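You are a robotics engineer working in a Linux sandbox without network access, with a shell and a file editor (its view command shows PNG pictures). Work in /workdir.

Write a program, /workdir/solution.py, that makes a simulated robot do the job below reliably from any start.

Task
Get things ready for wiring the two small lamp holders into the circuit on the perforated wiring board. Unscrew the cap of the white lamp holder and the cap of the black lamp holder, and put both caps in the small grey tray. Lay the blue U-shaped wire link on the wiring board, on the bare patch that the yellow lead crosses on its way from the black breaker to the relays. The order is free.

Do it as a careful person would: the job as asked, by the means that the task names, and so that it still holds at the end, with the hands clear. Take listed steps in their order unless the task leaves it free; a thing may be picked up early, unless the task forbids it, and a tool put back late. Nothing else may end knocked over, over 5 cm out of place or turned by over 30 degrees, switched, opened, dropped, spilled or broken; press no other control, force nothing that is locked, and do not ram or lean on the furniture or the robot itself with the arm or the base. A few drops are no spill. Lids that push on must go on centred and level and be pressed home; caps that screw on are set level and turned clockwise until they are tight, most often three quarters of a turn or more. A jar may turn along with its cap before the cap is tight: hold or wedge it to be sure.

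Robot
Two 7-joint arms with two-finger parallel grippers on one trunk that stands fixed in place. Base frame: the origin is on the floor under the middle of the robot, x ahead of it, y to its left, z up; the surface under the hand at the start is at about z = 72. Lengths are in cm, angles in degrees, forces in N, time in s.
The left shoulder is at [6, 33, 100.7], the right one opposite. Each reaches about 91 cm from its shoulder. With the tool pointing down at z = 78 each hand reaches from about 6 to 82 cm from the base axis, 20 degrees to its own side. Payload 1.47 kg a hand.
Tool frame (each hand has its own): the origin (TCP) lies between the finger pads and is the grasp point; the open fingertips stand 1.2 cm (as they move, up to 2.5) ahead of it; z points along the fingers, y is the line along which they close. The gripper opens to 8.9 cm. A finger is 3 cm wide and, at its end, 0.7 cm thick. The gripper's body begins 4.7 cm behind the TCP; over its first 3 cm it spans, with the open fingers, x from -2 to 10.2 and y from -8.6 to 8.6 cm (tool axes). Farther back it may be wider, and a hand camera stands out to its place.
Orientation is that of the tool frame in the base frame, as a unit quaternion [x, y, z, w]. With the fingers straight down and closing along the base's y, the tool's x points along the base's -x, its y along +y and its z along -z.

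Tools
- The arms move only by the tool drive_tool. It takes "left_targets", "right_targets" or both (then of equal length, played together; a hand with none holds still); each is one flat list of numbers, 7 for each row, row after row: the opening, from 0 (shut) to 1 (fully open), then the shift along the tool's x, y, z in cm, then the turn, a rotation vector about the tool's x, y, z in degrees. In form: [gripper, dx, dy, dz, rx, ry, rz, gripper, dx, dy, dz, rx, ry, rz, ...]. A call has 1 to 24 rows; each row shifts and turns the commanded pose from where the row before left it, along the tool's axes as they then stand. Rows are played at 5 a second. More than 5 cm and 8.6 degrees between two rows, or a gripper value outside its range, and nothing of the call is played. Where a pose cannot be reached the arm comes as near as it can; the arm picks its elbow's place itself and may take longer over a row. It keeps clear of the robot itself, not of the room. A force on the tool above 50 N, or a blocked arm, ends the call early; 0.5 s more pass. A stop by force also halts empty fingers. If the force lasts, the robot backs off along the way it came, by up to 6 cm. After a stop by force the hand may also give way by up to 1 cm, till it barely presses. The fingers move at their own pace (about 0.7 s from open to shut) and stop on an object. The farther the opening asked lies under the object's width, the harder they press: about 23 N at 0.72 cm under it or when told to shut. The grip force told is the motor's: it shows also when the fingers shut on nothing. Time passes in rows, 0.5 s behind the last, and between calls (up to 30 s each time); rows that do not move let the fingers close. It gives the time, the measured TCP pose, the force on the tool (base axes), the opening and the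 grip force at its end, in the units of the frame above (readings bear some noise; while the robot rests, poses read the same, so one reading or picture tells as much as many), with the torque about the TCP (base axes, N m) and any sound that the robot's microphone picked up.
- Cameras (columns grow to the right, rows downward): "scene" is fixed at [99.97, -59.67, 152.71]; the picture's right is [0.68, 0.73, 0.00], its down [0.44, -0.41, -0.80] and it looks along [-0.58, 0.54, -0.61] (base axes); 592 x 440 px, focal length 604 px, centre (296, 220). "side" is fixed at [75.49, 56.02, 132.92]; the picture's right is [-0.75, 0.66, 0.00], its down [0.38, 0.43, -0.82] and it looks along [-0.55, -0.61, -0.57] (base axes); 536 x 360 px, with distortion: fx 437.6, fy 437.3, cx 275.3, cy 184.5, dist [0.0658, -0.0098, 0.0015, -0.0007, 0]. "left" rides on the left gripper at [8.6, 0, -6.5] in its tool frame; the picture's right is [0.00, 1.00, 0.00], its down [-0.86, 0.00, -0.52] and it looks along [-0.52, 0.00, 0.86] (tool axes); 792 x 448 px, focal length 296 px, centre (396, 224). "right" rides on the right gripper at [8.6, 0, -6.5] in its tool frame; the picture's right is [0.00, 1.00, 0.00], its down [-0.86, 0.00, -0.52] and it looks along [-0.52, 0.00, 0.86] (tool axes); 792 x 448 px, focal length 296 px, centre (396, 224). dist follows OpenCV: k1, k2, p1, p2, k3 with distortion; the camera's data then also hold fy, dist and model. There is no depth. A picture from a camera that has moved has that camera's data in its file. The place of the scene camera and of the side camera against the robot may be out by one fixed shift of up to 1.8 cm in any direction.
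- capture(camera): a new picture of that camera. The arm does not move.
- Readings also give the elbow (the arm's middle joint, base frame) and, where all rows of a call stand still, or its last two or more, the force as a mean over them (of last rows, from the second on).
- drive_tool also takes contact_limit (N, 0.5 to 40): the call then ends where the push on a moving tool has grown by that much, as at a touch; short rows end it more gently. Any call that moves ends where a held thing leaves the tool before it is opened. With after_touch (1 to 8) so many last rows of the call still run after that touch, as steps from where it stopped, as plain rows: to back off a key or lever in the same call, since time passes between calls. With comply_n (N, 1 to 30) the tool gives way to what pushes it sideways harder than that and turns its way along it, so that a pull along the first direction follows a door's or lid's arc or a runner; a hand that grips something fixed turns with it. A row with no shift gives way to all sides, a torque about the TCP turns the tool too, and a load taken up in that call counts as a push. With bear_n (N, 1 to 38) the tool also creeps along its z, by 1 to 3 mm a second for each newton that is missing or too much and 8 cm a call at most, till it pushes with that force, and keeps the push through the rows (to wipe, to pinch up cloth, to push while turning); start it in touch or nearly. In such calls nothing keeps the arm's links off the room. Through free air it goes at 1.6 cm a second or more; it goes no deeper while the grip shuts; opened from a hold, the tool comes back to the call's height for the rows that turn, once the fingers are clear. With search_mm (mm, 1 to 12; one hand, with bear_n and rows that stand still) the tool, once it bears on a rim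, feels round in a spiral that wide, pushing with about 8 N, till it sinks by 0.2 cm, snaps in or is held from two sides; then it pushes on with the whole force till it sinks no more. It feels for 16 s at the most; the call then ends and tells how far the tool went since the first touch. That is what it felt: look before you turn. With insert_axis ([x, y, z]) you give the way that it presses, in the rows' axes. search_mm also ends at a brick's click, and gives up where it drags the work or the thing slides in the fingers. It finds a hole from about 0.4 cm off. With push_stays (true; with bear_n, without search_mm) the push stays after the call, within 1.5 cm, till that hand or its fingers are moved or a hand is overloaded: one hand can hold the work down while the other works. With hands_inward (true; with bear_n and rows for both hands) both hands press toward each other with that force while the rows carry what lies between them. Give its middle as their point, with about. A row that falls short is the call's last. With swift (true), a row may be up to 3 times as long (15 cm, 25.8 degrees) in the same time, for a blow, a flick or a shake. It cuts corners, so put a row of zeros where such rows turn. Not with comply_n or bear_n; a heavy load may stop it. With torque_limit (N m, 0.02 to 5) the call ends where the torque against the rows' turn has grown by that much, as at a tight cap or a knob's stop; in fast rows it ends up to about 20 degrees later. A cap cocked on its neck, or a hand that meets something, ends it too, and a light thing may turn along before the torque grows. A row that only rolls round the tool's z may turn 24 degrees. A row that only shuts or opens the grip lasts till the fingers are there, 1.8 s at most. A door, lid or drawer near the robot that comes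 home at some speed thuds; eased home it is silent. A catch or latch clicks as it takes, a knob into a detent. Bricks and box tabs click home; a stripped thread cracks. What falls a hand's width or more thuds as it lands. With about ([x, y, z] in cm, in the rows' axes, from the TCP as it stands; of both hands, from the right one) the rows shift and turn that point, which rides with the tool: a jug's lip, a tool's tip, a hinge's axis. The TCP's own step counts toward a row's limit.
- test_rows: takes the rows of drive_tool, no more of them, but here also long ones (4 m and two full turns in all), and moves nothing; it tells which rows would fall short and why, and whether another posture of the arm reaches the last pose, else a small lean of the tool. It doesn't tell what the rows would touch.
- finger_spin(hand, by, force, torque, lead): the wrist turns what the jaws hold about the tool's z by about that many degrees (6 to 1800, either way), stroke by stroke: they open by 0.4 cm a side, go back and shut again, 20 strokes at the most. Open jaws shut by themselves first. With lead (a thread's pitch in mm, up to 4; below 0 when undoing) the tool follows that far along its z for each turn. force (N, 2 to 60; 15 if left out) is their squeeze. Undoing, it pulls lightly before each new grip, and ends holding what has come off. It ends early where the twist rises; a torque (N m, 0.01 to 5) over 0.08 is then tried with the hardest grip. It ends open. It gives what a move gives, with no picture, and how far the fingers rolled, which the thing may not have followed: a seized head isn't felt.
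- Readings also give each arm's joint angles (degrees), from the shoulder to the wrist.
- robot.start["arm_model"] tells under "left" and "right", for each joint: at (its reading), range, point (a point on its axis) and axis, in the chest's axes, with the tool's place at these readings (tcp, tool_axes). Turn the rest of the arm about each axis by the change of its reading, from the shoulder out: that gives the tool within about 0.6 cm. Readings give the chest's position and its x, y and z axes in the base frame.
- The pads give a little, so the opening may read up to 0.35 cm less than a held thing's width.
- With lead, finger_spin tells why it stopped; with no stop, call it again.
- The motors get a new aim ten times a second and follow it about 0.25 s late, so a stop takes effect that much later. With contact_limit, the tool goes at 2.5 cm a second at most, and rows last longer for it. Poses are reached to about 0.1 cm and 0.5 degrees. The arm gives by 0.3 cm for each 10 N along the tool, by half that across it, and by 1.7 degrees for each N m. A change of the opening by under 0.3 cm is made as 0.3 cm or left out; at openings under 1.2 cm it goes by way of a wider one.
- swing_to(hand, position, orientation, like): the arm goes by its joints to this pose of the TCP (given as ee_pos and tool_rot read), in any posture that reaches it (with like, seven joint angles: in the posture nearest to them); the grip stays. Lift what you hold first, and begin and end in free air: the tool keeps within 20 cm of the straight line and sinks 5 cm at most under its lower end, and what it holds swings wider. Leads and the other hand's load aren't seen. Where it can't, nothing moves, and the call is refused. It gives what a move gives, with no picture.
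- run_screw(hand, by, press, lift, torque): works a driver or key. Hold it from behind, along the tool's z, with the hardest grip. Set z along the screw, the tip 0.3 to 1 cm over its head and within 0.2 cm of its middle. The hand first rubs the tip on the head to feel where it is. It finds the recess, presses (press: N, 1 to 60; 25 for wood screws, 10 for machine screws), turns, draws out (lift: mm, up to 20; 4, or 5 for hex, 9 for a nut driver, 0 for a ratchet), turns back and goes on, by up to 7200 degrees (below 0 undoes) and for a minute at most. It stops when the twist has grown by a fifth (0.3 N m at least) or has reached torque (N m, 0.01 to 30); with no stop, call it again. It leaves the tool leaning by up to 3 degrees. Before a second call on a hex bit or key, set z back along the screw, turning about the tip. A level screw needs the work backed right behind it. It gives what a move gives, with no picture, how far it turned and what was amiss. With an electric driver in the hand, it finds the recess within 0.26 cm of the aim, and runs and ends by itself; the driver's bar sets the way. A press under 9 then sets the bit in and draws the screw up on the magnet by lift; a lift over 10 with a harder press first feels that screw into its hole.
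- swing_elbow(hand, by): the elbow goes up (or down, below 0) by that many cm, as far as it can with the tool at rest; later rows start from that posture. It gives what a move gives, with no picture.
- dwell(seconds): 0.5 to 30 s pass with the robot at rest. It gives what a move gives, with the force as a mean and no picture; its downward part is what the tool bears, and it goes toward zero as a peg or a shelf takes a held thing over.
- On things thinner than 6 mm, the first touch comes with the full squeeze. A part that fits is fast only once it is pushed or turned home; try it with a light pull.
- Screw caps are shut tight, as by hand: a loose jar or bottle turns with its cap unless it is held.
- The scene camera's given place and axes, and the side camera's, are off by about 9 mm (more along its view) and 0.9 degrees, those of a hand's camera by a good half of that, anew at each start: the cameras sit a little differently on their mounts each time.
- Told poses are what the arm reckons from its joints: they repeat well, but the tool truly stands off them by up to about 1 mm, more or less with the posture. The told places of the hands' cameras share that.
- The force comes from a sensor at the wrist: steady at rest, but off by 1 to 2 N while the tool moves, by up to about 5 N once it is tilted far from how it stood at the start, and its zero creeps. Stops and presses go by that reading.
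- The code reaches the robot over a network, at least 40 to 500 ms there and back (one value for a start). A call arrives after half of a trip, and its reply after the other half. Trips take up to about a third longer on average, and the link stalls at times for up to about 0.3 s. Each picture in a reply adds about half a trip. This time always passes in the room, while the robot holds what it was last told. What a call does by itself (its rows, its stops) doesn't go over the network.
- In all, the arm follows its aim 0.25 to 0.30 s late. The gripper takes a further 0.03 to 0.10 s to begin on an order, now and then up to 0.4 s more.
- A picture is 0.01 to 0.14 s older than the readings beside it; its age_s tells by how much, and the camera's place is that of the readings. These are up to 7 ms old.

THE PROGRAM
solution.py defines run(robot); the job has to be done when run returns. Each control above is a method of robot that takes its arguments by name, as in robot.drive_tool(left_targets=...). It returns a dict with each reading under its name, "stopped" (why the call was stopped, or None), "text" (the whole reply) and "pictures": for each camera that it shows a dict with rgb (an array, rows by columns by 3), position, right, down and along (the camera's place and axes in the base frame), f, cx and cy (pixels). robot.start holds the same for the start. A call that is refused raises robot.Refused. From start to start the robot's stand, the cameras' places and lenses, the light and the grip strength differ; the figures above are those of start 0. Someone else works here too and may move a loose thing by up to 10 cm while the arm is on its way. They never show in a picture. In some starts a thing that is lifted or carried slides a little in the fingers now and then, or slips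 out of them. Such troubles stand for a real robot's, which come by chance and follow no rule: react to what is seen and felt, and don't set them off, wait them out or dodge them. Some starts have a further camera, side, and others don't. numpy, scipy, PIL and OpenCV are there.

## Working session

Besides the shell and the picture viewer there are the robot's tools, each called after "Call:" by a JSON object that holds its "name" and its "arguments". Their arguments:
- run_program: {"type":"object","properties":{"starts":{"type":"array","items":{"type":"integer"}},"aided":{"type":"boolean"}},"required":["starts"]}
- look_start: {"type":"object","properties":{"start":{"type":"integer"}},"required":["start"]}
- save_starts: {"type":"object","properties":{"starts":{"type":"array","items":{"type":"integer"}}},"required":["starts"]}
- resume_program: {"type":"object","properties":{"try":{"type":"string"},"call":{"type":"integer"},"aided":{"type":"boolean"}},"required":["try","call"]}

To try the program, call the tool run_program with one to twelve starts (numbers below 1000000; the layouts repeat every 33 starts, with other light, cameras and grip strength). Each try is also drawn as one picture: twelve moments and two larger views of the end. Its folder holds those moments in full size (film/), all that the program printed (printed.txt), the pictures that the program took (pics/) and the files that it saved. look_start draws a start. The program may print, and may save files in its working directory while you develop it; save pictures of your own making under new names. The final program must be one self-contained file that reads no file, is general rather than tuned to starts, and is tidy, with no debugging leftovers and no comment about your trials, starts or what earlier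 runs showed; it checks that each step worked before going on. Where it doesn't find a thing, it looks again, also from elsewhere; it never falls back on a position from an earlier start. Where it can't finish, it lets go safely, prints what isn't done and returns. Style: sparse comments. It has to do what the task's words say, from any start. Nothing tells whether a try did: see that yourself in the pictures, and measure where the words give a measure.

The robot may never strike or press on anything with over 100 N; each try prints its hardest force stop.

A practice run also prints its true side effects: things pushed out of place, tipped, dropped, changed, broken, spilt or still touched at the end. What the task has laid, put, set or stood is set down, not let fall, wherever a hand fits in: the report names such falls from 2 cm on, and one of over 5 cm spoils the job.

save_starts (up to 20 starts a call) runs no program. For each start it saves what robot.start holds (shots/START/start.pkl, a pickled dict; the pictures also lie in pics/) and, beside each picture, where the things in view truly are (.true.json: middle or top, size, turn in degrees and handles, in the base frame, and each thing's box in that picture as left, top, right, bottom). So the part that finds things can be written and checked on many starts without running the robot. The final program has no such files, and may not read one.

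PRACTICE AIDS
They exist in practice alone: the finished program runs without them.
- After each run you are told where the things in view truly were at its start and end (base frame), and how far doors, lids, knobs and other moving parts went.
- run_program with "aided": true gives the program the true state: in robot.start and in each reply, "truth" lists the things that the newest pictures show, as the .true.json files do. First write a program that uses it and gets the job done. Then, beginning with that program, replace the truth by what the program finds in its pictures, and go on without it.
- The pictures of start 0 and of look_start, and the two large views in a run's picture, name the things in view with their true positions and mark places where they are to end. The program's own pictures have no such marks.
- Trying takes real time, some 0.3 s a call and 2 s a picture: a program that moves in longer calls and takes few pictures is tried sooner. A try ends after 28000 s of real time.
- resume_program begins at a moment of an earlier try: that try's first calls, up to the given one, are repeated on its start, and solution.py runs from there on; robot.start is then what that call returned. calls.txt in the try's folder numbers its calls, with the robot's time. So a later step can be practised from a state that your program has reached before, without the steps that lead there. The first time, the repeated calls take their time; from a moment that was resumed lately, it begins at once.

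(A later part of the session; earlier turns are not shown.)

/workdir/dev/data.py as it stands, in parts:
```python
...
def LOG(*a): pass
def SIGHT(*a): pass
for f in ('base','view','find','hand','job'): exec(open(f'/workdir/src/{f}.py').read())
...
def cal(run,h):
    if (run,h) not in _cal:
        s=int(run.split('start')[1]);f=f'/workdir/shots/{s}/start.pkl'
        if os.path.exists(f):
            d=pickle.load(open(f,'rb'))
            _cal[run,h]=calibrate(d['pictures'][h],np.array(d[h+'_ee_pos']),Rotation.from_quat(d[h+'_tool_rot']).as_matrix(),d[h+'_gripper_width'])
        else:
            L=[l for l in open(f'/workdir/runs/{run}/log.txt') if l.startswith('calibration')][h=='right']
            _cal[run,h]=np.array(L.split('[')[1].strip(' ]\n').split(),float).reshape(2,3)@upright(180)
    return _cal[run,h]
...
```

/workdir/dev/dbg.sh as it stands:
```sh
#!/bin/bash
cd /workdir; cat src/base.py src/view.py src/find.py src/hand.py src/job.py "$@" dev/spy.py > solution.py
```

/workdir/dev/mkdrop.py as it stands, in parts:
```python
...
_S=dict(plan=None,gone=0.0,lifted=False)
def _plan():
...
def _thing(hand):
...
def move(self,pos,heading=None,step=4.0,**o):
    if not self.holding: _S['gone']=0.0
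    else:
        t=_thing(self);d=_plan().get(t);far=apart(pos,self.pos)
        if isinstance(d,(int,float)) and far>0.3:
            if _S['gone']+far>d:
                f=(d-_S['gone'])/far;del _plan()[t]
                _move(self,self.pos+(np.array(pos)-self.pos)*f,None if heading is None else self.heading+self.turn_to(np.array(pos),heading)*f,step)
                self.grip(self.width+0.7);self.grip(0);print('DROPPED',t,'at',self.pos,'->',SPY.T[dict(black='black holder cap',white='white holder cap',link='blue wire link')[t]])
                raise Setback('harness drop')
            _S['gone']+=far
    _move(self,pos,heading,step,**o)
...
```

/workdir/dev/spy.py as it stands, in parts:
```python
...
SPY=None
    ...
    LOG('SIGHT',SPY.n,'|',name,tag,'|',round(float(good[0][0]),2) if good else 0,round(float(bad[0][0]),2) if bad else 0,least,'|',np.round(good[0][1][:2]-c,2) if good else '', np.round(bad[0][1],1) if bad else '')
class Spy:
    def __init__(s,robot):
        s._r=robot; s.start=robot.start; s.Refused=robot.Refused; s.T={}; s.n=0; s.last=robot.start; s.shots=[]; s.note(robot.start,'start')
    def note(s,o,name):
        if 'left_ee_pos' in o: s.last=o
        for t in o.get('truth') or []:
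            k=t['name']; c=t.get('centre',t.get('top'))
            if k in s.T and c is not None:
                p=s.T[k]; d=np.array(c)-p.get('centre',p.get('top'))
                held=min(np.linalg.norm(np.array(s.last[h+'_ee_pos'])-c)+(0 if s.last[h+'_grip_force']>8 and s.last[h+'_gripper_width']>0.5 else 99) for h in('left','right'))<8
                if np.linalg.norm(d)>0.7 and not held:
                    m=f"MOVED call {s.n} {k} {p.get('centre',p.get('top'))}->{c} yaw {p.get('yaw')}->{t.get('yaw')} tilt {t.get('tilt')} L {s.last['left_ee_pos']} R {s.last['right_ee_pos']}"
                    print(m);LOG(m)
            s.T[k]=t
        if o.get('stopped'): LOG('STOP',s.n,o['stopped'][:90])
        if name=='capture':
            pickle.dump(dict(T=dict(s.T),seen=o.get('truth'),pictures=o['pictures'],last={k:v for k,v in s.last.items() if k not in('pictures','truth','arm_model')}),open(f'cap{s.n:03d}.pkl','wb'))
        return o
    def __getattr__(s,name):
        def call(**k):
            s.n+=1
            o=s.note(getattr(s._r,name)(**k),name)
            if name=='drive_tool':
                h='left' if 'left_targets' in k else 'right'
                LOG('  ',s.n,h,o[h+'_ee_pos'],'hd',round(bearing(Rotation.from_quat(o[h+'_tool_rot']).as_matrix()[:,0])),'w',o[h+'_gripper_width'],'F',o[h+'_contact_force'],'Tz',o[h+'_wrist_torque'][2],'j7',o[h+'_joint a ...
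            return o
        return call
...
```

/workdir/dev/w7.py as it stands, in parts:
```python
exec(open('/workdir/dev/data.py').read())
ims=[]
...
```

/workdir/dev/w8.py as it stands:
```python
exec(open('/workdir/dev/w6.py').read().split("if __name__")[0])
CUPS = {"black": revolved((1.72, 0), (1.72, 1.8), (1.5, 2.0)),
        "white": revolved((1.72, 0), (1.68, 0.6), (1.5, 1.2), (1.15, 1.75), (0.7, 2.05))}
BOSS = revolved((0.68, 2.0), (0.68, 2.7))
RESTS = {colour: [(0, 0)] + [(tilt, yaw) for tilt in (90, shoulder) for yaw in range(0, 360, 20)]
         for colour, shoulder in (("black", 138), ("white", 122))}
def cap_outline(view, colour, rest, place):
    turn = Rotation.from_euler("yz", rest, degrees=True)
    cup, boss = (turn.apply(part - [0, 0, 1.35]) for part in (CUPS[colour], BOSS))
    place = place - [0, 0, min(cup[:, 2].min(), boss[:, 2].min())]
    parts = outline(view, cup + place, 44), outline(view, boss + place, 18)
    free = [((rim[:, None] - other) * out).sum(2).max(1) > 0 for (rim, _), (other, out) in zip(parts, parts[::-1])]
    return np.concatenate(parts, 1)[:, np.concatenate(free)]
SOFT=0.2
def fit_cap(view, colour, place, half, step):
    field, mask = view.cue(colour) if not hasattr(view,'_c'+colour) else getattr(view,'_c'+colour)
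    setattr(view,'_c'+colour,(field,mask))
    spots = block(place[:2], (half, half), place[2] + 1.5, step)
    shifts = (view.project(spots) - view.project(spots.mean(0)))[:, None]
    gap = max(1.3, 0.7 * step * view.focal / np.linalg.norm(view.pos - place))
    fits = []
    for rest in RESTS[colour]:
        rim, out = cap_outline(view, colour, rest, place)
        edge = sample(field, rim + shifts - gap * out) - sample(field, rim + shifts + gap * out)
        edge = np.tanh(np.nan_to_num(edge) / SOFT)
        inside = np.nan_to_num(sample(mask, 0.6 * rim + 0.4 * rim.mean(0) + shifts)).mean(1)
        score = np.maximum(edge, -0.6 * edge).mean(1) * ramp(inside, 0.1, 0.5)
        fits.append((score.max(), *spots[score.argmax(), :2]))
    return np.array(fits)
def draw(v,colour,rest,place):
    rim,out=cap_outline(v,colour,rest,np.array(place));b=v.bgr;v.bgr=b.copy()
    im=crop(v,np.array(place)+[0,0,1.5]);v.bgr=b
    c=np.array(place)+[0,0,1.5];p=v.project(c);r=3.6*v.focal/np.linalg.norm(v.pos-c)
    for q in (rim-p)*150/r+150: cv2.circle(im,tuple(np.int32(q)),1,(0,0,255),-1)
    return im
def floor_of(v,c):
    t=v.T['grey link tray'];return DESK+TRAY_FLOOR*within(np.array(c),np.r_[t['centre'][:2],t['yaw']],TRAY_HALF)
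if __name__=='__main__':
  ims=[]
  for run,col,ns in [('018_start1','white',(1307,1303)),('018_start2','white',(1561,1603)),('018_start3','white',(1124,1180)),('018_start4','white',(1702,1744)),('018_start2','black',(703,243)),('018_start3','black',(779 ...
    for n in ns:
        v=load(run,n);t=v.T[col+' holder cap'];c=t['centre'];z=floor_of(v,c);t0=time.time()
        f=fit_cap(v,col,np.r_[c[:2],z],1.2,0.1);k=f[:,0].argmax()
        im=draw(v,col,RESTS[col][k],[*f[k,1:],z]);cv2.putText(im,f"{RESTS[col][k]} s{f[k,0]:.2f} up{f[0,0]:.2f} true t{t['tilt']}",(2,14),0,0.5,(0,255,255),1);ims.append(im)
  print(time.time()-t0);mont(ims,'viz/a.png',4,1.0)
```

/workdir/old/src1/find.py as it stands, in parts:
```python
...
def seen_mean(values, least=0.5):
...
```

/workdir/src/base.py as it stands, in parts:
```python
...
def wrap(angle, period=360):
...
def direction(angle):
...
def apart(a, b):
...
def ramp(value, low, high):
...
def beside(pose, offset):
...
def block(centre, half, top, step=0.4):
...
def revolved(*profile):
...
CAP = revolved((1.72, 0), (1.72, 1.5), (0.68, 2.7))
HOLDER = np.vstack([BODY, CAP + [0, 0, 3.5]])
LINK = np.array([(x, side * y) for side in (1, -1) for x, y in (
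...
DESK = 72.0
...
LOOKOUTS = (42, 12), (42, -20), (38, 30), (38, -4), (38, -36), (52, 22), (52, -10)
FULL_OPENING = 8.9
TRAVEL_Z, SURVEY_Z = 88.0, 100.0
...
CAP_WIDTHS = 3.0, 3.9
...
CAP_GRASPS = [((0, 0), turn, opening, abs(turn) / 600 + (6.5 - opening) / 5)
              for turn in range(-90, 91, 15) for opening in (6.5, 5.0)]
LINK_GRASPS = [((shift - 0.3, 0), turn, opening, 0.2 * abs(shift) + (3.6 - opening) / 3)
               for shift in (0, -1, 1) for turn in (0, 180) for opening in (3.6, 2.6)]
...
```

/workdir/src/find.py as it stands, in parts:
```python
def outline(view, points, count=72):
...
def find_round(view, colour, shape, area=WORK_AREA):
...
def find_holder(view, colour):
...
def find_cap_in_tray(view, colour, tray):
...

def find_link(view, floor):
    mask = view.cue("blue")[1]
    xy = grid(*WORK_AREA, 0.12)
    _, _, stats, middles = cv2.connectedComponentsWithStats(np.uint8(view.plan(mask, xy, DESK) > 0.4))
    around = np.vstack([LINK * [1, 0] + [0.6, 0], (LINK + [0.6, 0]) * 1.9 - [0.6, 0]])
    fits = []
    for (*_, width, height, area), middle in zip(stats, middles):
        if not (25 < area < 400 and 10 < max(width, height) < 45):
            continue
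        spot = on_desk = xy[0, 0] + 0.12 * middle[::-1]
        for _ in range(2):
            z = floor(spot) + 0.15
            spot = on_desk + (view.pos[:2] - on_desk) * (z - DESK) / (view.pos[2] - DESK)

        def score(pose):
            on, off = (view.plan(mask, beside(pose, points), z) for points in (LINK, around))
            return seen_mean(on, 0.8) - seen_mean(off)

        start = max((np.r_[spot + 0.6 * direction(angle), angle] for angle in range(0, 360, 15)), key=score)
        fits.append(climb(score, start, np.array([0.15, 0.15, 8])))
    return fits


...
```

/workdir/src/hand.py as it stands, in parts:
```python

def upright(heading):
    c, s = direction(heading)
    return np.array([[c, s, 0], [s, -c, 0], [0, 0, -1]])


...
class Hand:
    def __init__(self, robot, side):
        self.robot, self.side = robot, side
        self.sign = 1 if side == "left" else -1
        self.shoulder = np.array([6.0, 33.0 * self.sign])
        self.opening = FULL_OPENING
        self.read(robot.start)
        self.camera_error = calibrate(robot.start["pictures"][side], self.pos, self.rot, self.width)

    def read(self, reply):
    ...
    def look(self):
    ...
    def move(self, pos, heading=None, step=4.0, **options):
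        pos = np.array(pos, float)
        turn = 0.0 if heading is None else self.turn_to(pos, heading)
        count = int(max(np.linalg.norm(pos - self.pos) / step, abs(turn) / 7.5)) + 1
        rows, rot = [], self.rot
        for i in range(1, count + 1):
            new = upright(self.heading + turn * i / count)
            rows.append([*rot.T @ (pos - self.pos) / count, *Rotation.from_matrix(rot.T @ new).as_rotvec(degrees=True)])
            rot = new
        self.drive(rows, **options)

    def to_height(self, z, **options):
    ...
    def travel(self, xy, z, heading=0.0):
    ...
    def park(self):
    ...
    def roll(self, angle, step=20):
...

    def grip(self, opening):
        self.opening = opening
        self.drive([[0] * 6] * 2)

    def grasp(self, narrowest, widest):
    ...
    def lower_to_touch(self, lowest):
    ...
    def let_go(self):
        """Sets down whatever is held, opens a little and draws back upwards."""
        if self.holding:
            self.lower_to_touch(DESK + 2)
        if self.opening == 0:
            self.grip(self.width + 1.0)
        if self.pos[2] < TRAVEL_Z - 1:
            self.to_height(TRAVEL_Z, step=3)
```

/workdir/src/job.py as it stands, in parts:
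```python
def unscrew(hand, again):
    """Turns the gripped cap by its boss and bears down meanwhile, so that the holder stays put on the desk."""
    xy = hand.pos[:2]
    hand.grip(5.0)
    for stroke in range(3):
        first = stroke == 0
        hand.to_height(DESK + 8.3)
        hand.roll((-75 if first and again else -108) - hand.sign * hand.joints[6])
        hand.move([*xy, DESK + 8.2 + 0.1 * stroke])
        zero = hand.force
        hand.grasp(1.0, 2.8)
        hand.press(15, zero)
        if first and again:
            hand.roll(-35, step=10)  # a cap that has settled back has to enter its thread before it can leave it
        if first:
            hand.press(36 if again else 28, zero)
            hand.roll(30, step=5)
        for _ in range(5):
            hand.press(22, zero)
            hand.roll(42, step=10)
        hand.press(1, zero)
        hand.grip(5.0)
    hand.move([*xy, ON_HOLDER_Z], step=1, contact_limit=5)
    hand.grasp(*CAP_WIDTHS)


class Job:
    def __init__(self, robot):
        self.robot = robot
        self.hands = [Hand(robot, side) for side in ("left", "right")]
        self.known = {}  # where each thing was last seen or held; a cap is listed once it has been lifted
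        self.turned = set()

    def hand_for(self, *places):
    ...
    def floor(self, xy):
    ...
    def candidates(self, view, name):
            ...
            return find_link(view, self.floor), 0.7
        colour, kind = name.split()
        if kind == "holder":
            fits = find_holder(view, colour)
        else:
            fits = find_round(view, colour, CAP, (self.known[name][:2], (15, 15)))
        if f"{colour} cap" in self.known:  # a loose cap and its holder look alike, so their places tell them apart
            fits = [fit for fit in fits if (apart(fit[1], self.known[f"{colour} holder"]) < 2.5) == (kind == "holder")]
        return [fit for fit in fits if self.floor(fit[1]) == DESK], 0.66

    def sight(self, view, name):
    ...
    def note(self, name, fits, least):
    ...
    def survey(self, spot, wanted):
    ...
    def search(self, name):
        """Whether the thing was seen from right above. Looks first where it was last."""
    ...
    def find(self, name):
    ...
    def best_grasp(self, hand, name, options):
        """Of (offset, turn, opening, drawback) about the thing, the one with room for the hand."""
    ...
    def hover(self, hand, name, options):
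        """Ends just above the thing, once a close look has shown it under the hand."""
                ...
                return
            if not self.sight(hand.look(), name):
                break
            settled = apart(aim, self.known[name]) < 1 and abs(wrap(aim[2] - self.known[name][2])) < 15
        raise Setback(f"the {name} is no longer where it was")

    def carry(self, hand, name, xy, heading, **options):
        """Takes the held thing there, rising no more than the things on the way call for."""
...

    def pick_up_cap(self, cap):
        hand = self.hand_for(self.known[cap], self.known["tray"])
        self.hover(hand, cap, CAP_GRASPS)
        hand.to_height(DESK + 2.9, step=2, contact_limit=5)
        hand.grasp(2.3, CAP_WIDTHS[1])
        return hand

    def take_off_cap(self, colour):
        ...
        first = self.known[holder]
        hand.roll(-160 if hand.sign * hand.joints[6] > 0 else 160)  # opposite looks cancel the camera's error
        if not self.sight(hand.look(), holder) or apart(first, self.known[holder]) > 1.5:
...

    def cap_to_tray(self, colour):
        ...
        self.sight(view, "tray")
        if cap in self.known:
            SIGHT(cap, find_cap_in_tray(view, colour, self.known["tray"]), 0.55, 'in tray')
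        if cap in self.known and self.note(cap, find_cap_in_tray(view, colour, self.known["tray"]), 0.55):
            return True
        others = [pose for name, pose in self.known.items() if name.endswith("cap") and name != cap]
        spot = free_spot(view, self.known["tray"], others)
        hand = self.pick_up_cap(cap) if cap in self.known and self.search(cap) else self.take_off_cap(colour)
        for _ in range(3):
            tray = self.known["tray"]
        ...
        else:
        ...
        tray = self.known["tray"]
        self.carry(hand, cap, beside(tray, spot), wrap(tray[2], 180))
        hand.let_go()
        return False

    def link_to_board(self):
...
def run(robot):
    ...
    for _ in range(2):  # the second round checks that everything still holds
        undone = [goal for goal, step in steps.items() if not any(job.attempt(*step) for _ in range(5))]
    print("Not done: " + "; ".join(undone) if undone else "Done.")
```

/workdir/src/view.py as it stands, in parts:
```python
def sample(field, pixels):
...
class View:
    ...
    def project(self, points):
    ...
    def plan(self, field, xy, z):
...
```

```bash
cd /workdir && cp -r src old/src_018 && python3 - <<'E'
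import re
def sub(f,a,b):
    s=open(f).read(); assert s.count(a)==1,(f,a,s.count(a)); open(f,'w').write(s.replace(a,b))
sub('src/base.py','''HOLDER = np.vstack''','''CUPS = {"black": revolved((1.72, 0), (1.72, 1.8), (1.5, 2.0)),
        "white": revolved((1.72, 0), (1.68, 0.6), (1.5, 1.2), (1.15, 1.75), (0.7, 2.05))}
BOSS = revolved((0.68, 2.0), (0.68, 2.7))
RESTS = {colour: [(0, 0)] + [(tilt, yaw) for tilt in (90, on_boss) for yaw in range(0, 360, 20)]
         for colour, on_boss in (("black", 138), ("white", 122))}  # tilt and yaw in which a loose cap can lie
HOLDER = np.vstack''')
sub('src/base.py','''LINK_GRASPS = [((shift''','''TIPPED_GRASPS = [((-0.3, 0), turn, opening, 0.5 * (turn != 0) + 0.3 * (turn % 90 != 0) + (6.0 - opening) / 5)
                 for turn in range(-150, 181, 30) for opening in (6.0, 4.8)]
LINK_GRASPS = [((shift''')
sub('src/find.py','''def find_link(''','''def cap_outline(view, colour, rest, place):
    turn = Rotation.from_euler("yz", rest, degrees=True)
    cup, boss = (turn.apply(part - [0, 0, 1.35]) for part in (CUPS[colour], BOSS))
    place = place - [0, 0, min(cup[:, 2].min(), boss[:, 2].min())]
    parts = outline(view, cup + place, 44), outline(view, boss + place, 18)
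    free = [((rim[:, None] - other) * out).sum(2).max(1) > 0 for (rim, _), (other, out) in zip(parts, parts[::-1])]
    return np.concatenate(parts, 1)[:, np.concatenate(free)]


def fit_cap(view, cue, colour, place, half, step):
    """For each way that a cap can lie, its best (score, x, y) around the place."""
    field, mask = cue
    spots = block(place[:2], (half, half), place[2] + 1.5, step)
    shifts = (view.project(spots) - view.project(spots.mean(0)))[:, None]
    gap = max(1.3, 0.7 * step * view.focal / np.linalg.norm(view.pos - place))
    fits = []
    for rest in RESTS[colour]:
        rim, out = cap_outline(view, colour, rest, place)
        edge = sample(field, rim + shifts - gap * out) - sample(field, rim + shifts + gap * out)
        edge = np.tanh(np.nan_to_num(edge) / 0.2)
        inside = np.nan_to_num(sample(mask, 0.6 * rim + 0.4 * rim.mean(0) + shifts)).mean(1)
        score = np.maximum(edge, -0.6 * edge).mean(1) * ramp(inside, 0.1, 0.5)
        fits.append((score.max(), *spots[score.argmax(), :2]))
    return np.array(fits)


def find_loose_cap(views, colour, places, floor, half, step):
    """The score, pose and tilt of the cap on which the views agree best."""
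    cues = [view.cue(colour) for view in views]
    best = 0, None, 0
    for xy in places:
        disc = block(xy, (1, 1), 0)[:, :2]
        if np.mean([seen_mean(view.plan(cue[1], disc, DESK + 1.5)) for view, cue in zip(views, cues)]) > 0.25:
            fits = np.mean([fit_cap(view, cue, colour, np.r_[xy, floor(xy)], half, step)
                            for view, cue in zip(views, cues)], 0)
            for (score, x, y), (tilt, yaw) in zip(fits, RESTS[colour]):
                if score > best[0]:
                    best = score, np.array([x, y, yaw]), tilt
    return best


def find_link(''')
sub('src/hand.py','''def upright(heading):
    c, s = direction(heading)
    return np.array([[c, s, 0], [s, -c, 0], [0, 0, -1]])''','''def downward(heading, lean=0):
    """The hand's axes. A lean raises its camera side."""
    return Rotation.from_euler("xyz", (180, -lean, heading), degrees=True).as_matrix()''')
sub('src/hand.py','''self.opening = FULL_OPENING
        self.read''','''self.opening, self.lean = FULL_OPENING, 0
        self.read''')
sub('src/hand.py','''        count = int(max(np.linalg.norm(pos - self.pos) / step, abs(turn) / 7.5)) + 1
        rows, rot = [], self.rot
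        for i in range(1, count + 1):
            new = upright(self.heading + turn * i / count)
''','''        lean = np.degrees(np.arcsin(self.rot[2, 0]))
        count = int(max(np.linalg.norm(pos - self.pos) / step, np.hypot(turn, self.lean - lean) / 7.5)) + 1
        rows, rot = [], self.rot
        for heading, lean in np.linspace((self.heading, lean), (self.heading + turn, self.lean), count + 1)[1:]:
            new = downward(heading, lean)
''')
sub('src/hand.py','''    def grip(self, opening):''','''    def set_wrist(self, angle):
        self.roll(angle - self.sign * self.joints[6])

    def turn_about(self):
        self.roll(-160 if self.sign * self.joints[6] > 0 else 160)

    def grip(self, opening):''')
sub('src/hand.py','''        """Sets down whatever is held, opens a little and draws back upwards."""
        if self.holding:
            self.lower_to_touch(DESK + 2)
        if self.opening == 0:
            self.grip(self.width + 1.0)
        if self.pos[2] < TRAVEL_Z - 1:
            self.to_height(TRAVEL_Z, step=3)
''','''        """Sets down whatever is held, opens a little and draws back upwards. True if a thing was set down."""
        if self.holding:
            self.lower_to_touch(DESK + 2)
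        held = self.holding
        if self.opening == 0:
            self.grip(self.width + 1.0)
        if self.pos[2] < TRAVEL_Z - 1:
            self.to_height(TRAVEL_Z, step=3)
        self.lean = 0
        return held
''')
sub('src/job.py','''hand.roll((-75 if first and again else -108) - hand.sign * hand.joints[6])''','''hand.set_wrist(-75 if first and again else -108)''')
sub('src/job.py','''        self.turned = set()
''','''        self.turned, self.tipped, self.set_down = set(), set(), set()  # caps
''')
sub('src/job.py','''        colour, kind = name.split()
        if kind == "holder":
            fits = find_holder(view, colour)
        else:
            fits = find_round(view, colour, CAP, (self.known[name][:2], (15, 15)))
        if f"{colour} cap" in self.known:  # a loose cap and its holder look alike, so their places tell them apart
            fits = [fit for fit in fits if (apart(fit[1], self.known[f"{colour} holder"]) < 2.5) == (kind == "holder")]
        return [fit for fit in fits if self.floor(fit[1]) == DESK], 0.66
''','''        colour = name.split()[0]
        fits = find_holder(view, colour)
        if f"{colour} cap" in self.known:  # a loose cap and its holder look alike, so their places tell them apart
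            fits = [fit for fit in fits if apart(fit[1], self.known[name]) < 2.5]
        return [fit for fit in fits if self.floor(fit[1]) == DESK], 0.66
''')
sub('src/job.py','''            if not self.sight(hand.look(), name):
                break
            settled''','''            if not self.sight(hand.look(), name):
                hand.turn_about()
                if not self.sight(hand.look(), name):
                    break
            settled''')
sub('src/job.py','''    def pick_up_cap(self, cap):
        hand = self.hand_for(self.known[cap], self.known["tray"])
        self.hover(hand, cap, CAP_GRASPS)
        hand.to_height(DESK + 2.9, step=2, contact_limit=5)
        hand.grasp(2.3, CAP_WIDTHS[1])
        return hand
''','''    def look_round(self, colour, spot):
        """Whether the cap was found loose near the spot, judged from three sides and at last from right above."""
        cap, reach = f"{colour} cap", 10
        for _ in range(3):
            hand = self.hand_for(spot)
            hand.opening = FULL_OPENING
            hand.travel(spot, DESK + 14)
            views = []
            for angle in -120, 0, 120:
                hand.set_wrist(angle)
                views.append(hand.look())
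            places = [xy for xy in block(spot[:2], (reach, reach), 0, 2)[:, :2]
                      if apart(xy, self.known[f"{colour} holder"]) > 2]
            _, pose, _ = find_loose_cap(views, colour, places, self.floor, 1.2, 0.3)
            if pose is None:
                return False
            score, pose, tilt = find_loose_cap(views, colour, [pose[:2]], self.floor, 0.7, 0.1)
            LOOSE(colour, spot, score, pose, tilt)
            if score < 0.5:
                return False
            if apart(pose, spot) < 2:
                self.known[cap] = pose
                self.tipped = self.tipped | {cap} if tilt else self.tipped - {cap}
                return True
            spot, reach = pose, 2
        return False

    def lies_loose(self, colour):
        cap, holder = f"{colour} cap", f"{colour} holder"
        if cap not in self.known:
            return False
        if self.look_round(colour, self.known[cap]):
            return True
        return not self.survey(self.known[holder], holder) and any(self.look_round(colour, spot) for spot in LOOKOUTS)

    def pick_up_cap(self, hand, cap):
        pose = self.known[cap]
        xy, heading, hand.opening = self.best_grasp(hand, cap, TIPPED_GRASPS if cap in self.tipped else CAP_GRASPS)
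        hand.travel(xy, DESK + 8, heading)
        hand.to_height(self.floor(pose) + 2.9, step=2, contact_limit=5)
        hand.grasp(2.3, 4.2)

    def stand_up(self, cap):
        """Takes a tipped cap to free desk. If it is held across its axis, it is turned towards upright there."""
        hand, other = self.hands
        other.park()
        self.pick_up_cap(hand, cap)
        askew = wrap(hand.heading - self.known[cap][2])
        obstacles = self.obstacles(cap)
        tall = obstacles[obstacles[:, 2] > DESK + 3]

        def room(xy):
            gaps = [np.linalg.norm(points[:, :2] - at, axis=1).min() for points, at in ((obstacles, xy), (tall, xy + (0, 5)))]
            return min(*gaps, 8) - 0.05 * apart(xy, hand.pos)

        self.carry(hand, cap, max(block((38, 5), (5, 20), 0, 1)[:, :2], key=room), askew - 90)
        if abs(askew) < 20:
            hand.lean = 55
            hand.move(hand.pos)
        hand.let_go()
''')
sub('src/job.py','''        hand.roll(-160 if hand.sign * hand.joints[6] > 0 else 160)  # opposite looks cancel the camera's error''','''        hand.turn_about()  # opposite looks cancel the camera's error''')
sub('src/job.py','''        if cap in self.known:
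            SIGHT(cap, find_cap_in_tray(view, colour, self.known["tray"]), 0.55, 'in tray')
        if cap in self.known and self.note(cap, find_cap_in_tray(view, colour, self.known["tray"]), 0.55):
            return True
''','''        SIGHT(cap, find_cap_in_tray(view, colour, self.known["tray"]), 0.55, 'in tray') if cap in self.set_down else 0
        if cap in self.set_down and self.note(cap, find_cap_in_tray(view, colour, self.known["tray"]), 0.55):
            return True
        self.set_down.discard(cap)
''')
sub('src/job.py','''        hand = self.pick_up_cap(cap) if cap in self.known and self.search(cap) else self.take_off_cap(colour)
''','''        if not self.lies_loose(colour):
            hand = self.take_off_cap(colour)
        elif cap in self.tipped:
            self.stand_up(cap)
            return False
        else:
            hand = self.hand_for(self.known[cap], self.known["tray"])
            self.pick_up_cap(hand, cap)
''')
sub('src/job.py','''        self.carry(hand, cap, beside(tray, spot), wrap(tray[2], 180))
        hand.let_go()
''','''        self.carry(hand, cap, beside(tray, spot), wrap(tray[2], 180))
        if hand.let_go():
            self.set_down.add(cap)
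''')
sub('src/job.py','for _ in range(5))]','for _ in range(10))]')
s=open('dev/data.py').read().replace('upright(180)','downward(180)').replace('def SIGHT','def LOOSE(*a): pass\ndef SIGHT');open('dev/data.py','w').write(s)
sub('dev/spy.py','class Spy:','''def LOOSE(colour,spot,score,pose,tilt):
    t=SPY.T[colour+' holder cap'];m=f"LOOSE {SPY.n} {colour} spot {np.round(spot[:2],1)} s {score:.2f} pose {np.round(pose,1)} tilt {tilt} | true {t['centre']} t{t['tilt']}"
    LOG(m)
class Spy:''')
E
python3 - <<'E'
exec(open('/workdir/dev/data.py').read())
print(downward(30),downward(-90,55))
E
```

```text
[[ 0.87  0.5   0.  ]
 [ 0.5  -0.87 -0.  ]
 [ 0.    0.   -1.  ]] [[ 0.   -1.   -0.  ]
 [-0.57  0.   -0.82]
 [ 0.82  0.   -0.57]]
```

```bash
cd /workdir && python3 - <<'E'
s=open('dev/mkdrop.py').read()
s=s.replace("""t=_thing(self);d=_plan().get(t);far=apart(pos,self.pos)
""","""t=_thing(self);L=_plan().get(t);far=apart(pos,self.pos)
        d=L[0] if isinstance(L,list) and L and SPY.T.get(t+' holder cap',dict(tilt=0))['tilt']<30 and not self.lean else None
""").replace("f=(d-_S['gone'])/far;del _plan()[t]","f=(d-_S['gone'])/far;L.pop(0)").replace("print('DROPPED',t,'at',self.pos,'->',SPY.T[","LOG('DROPPED',SPY.n,t,'at',self.pos,'->',SPY.T[")
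open('dev/mkdrop.py','w').write(s)
E
python3 dev/mkdrop.py "{2:dict(black=[2.8,12],white=[2,14]),3:dict(black=[3.9,8],white=[3.9,17]),4:dict(black=[7,17],white=[6,5]),5:dict(black=[11,5],white=[8,20])}" && dev/dbg.sh dev/drop.py && python3 -m py_compile solution.py && echo ok
```

```text
ok
```

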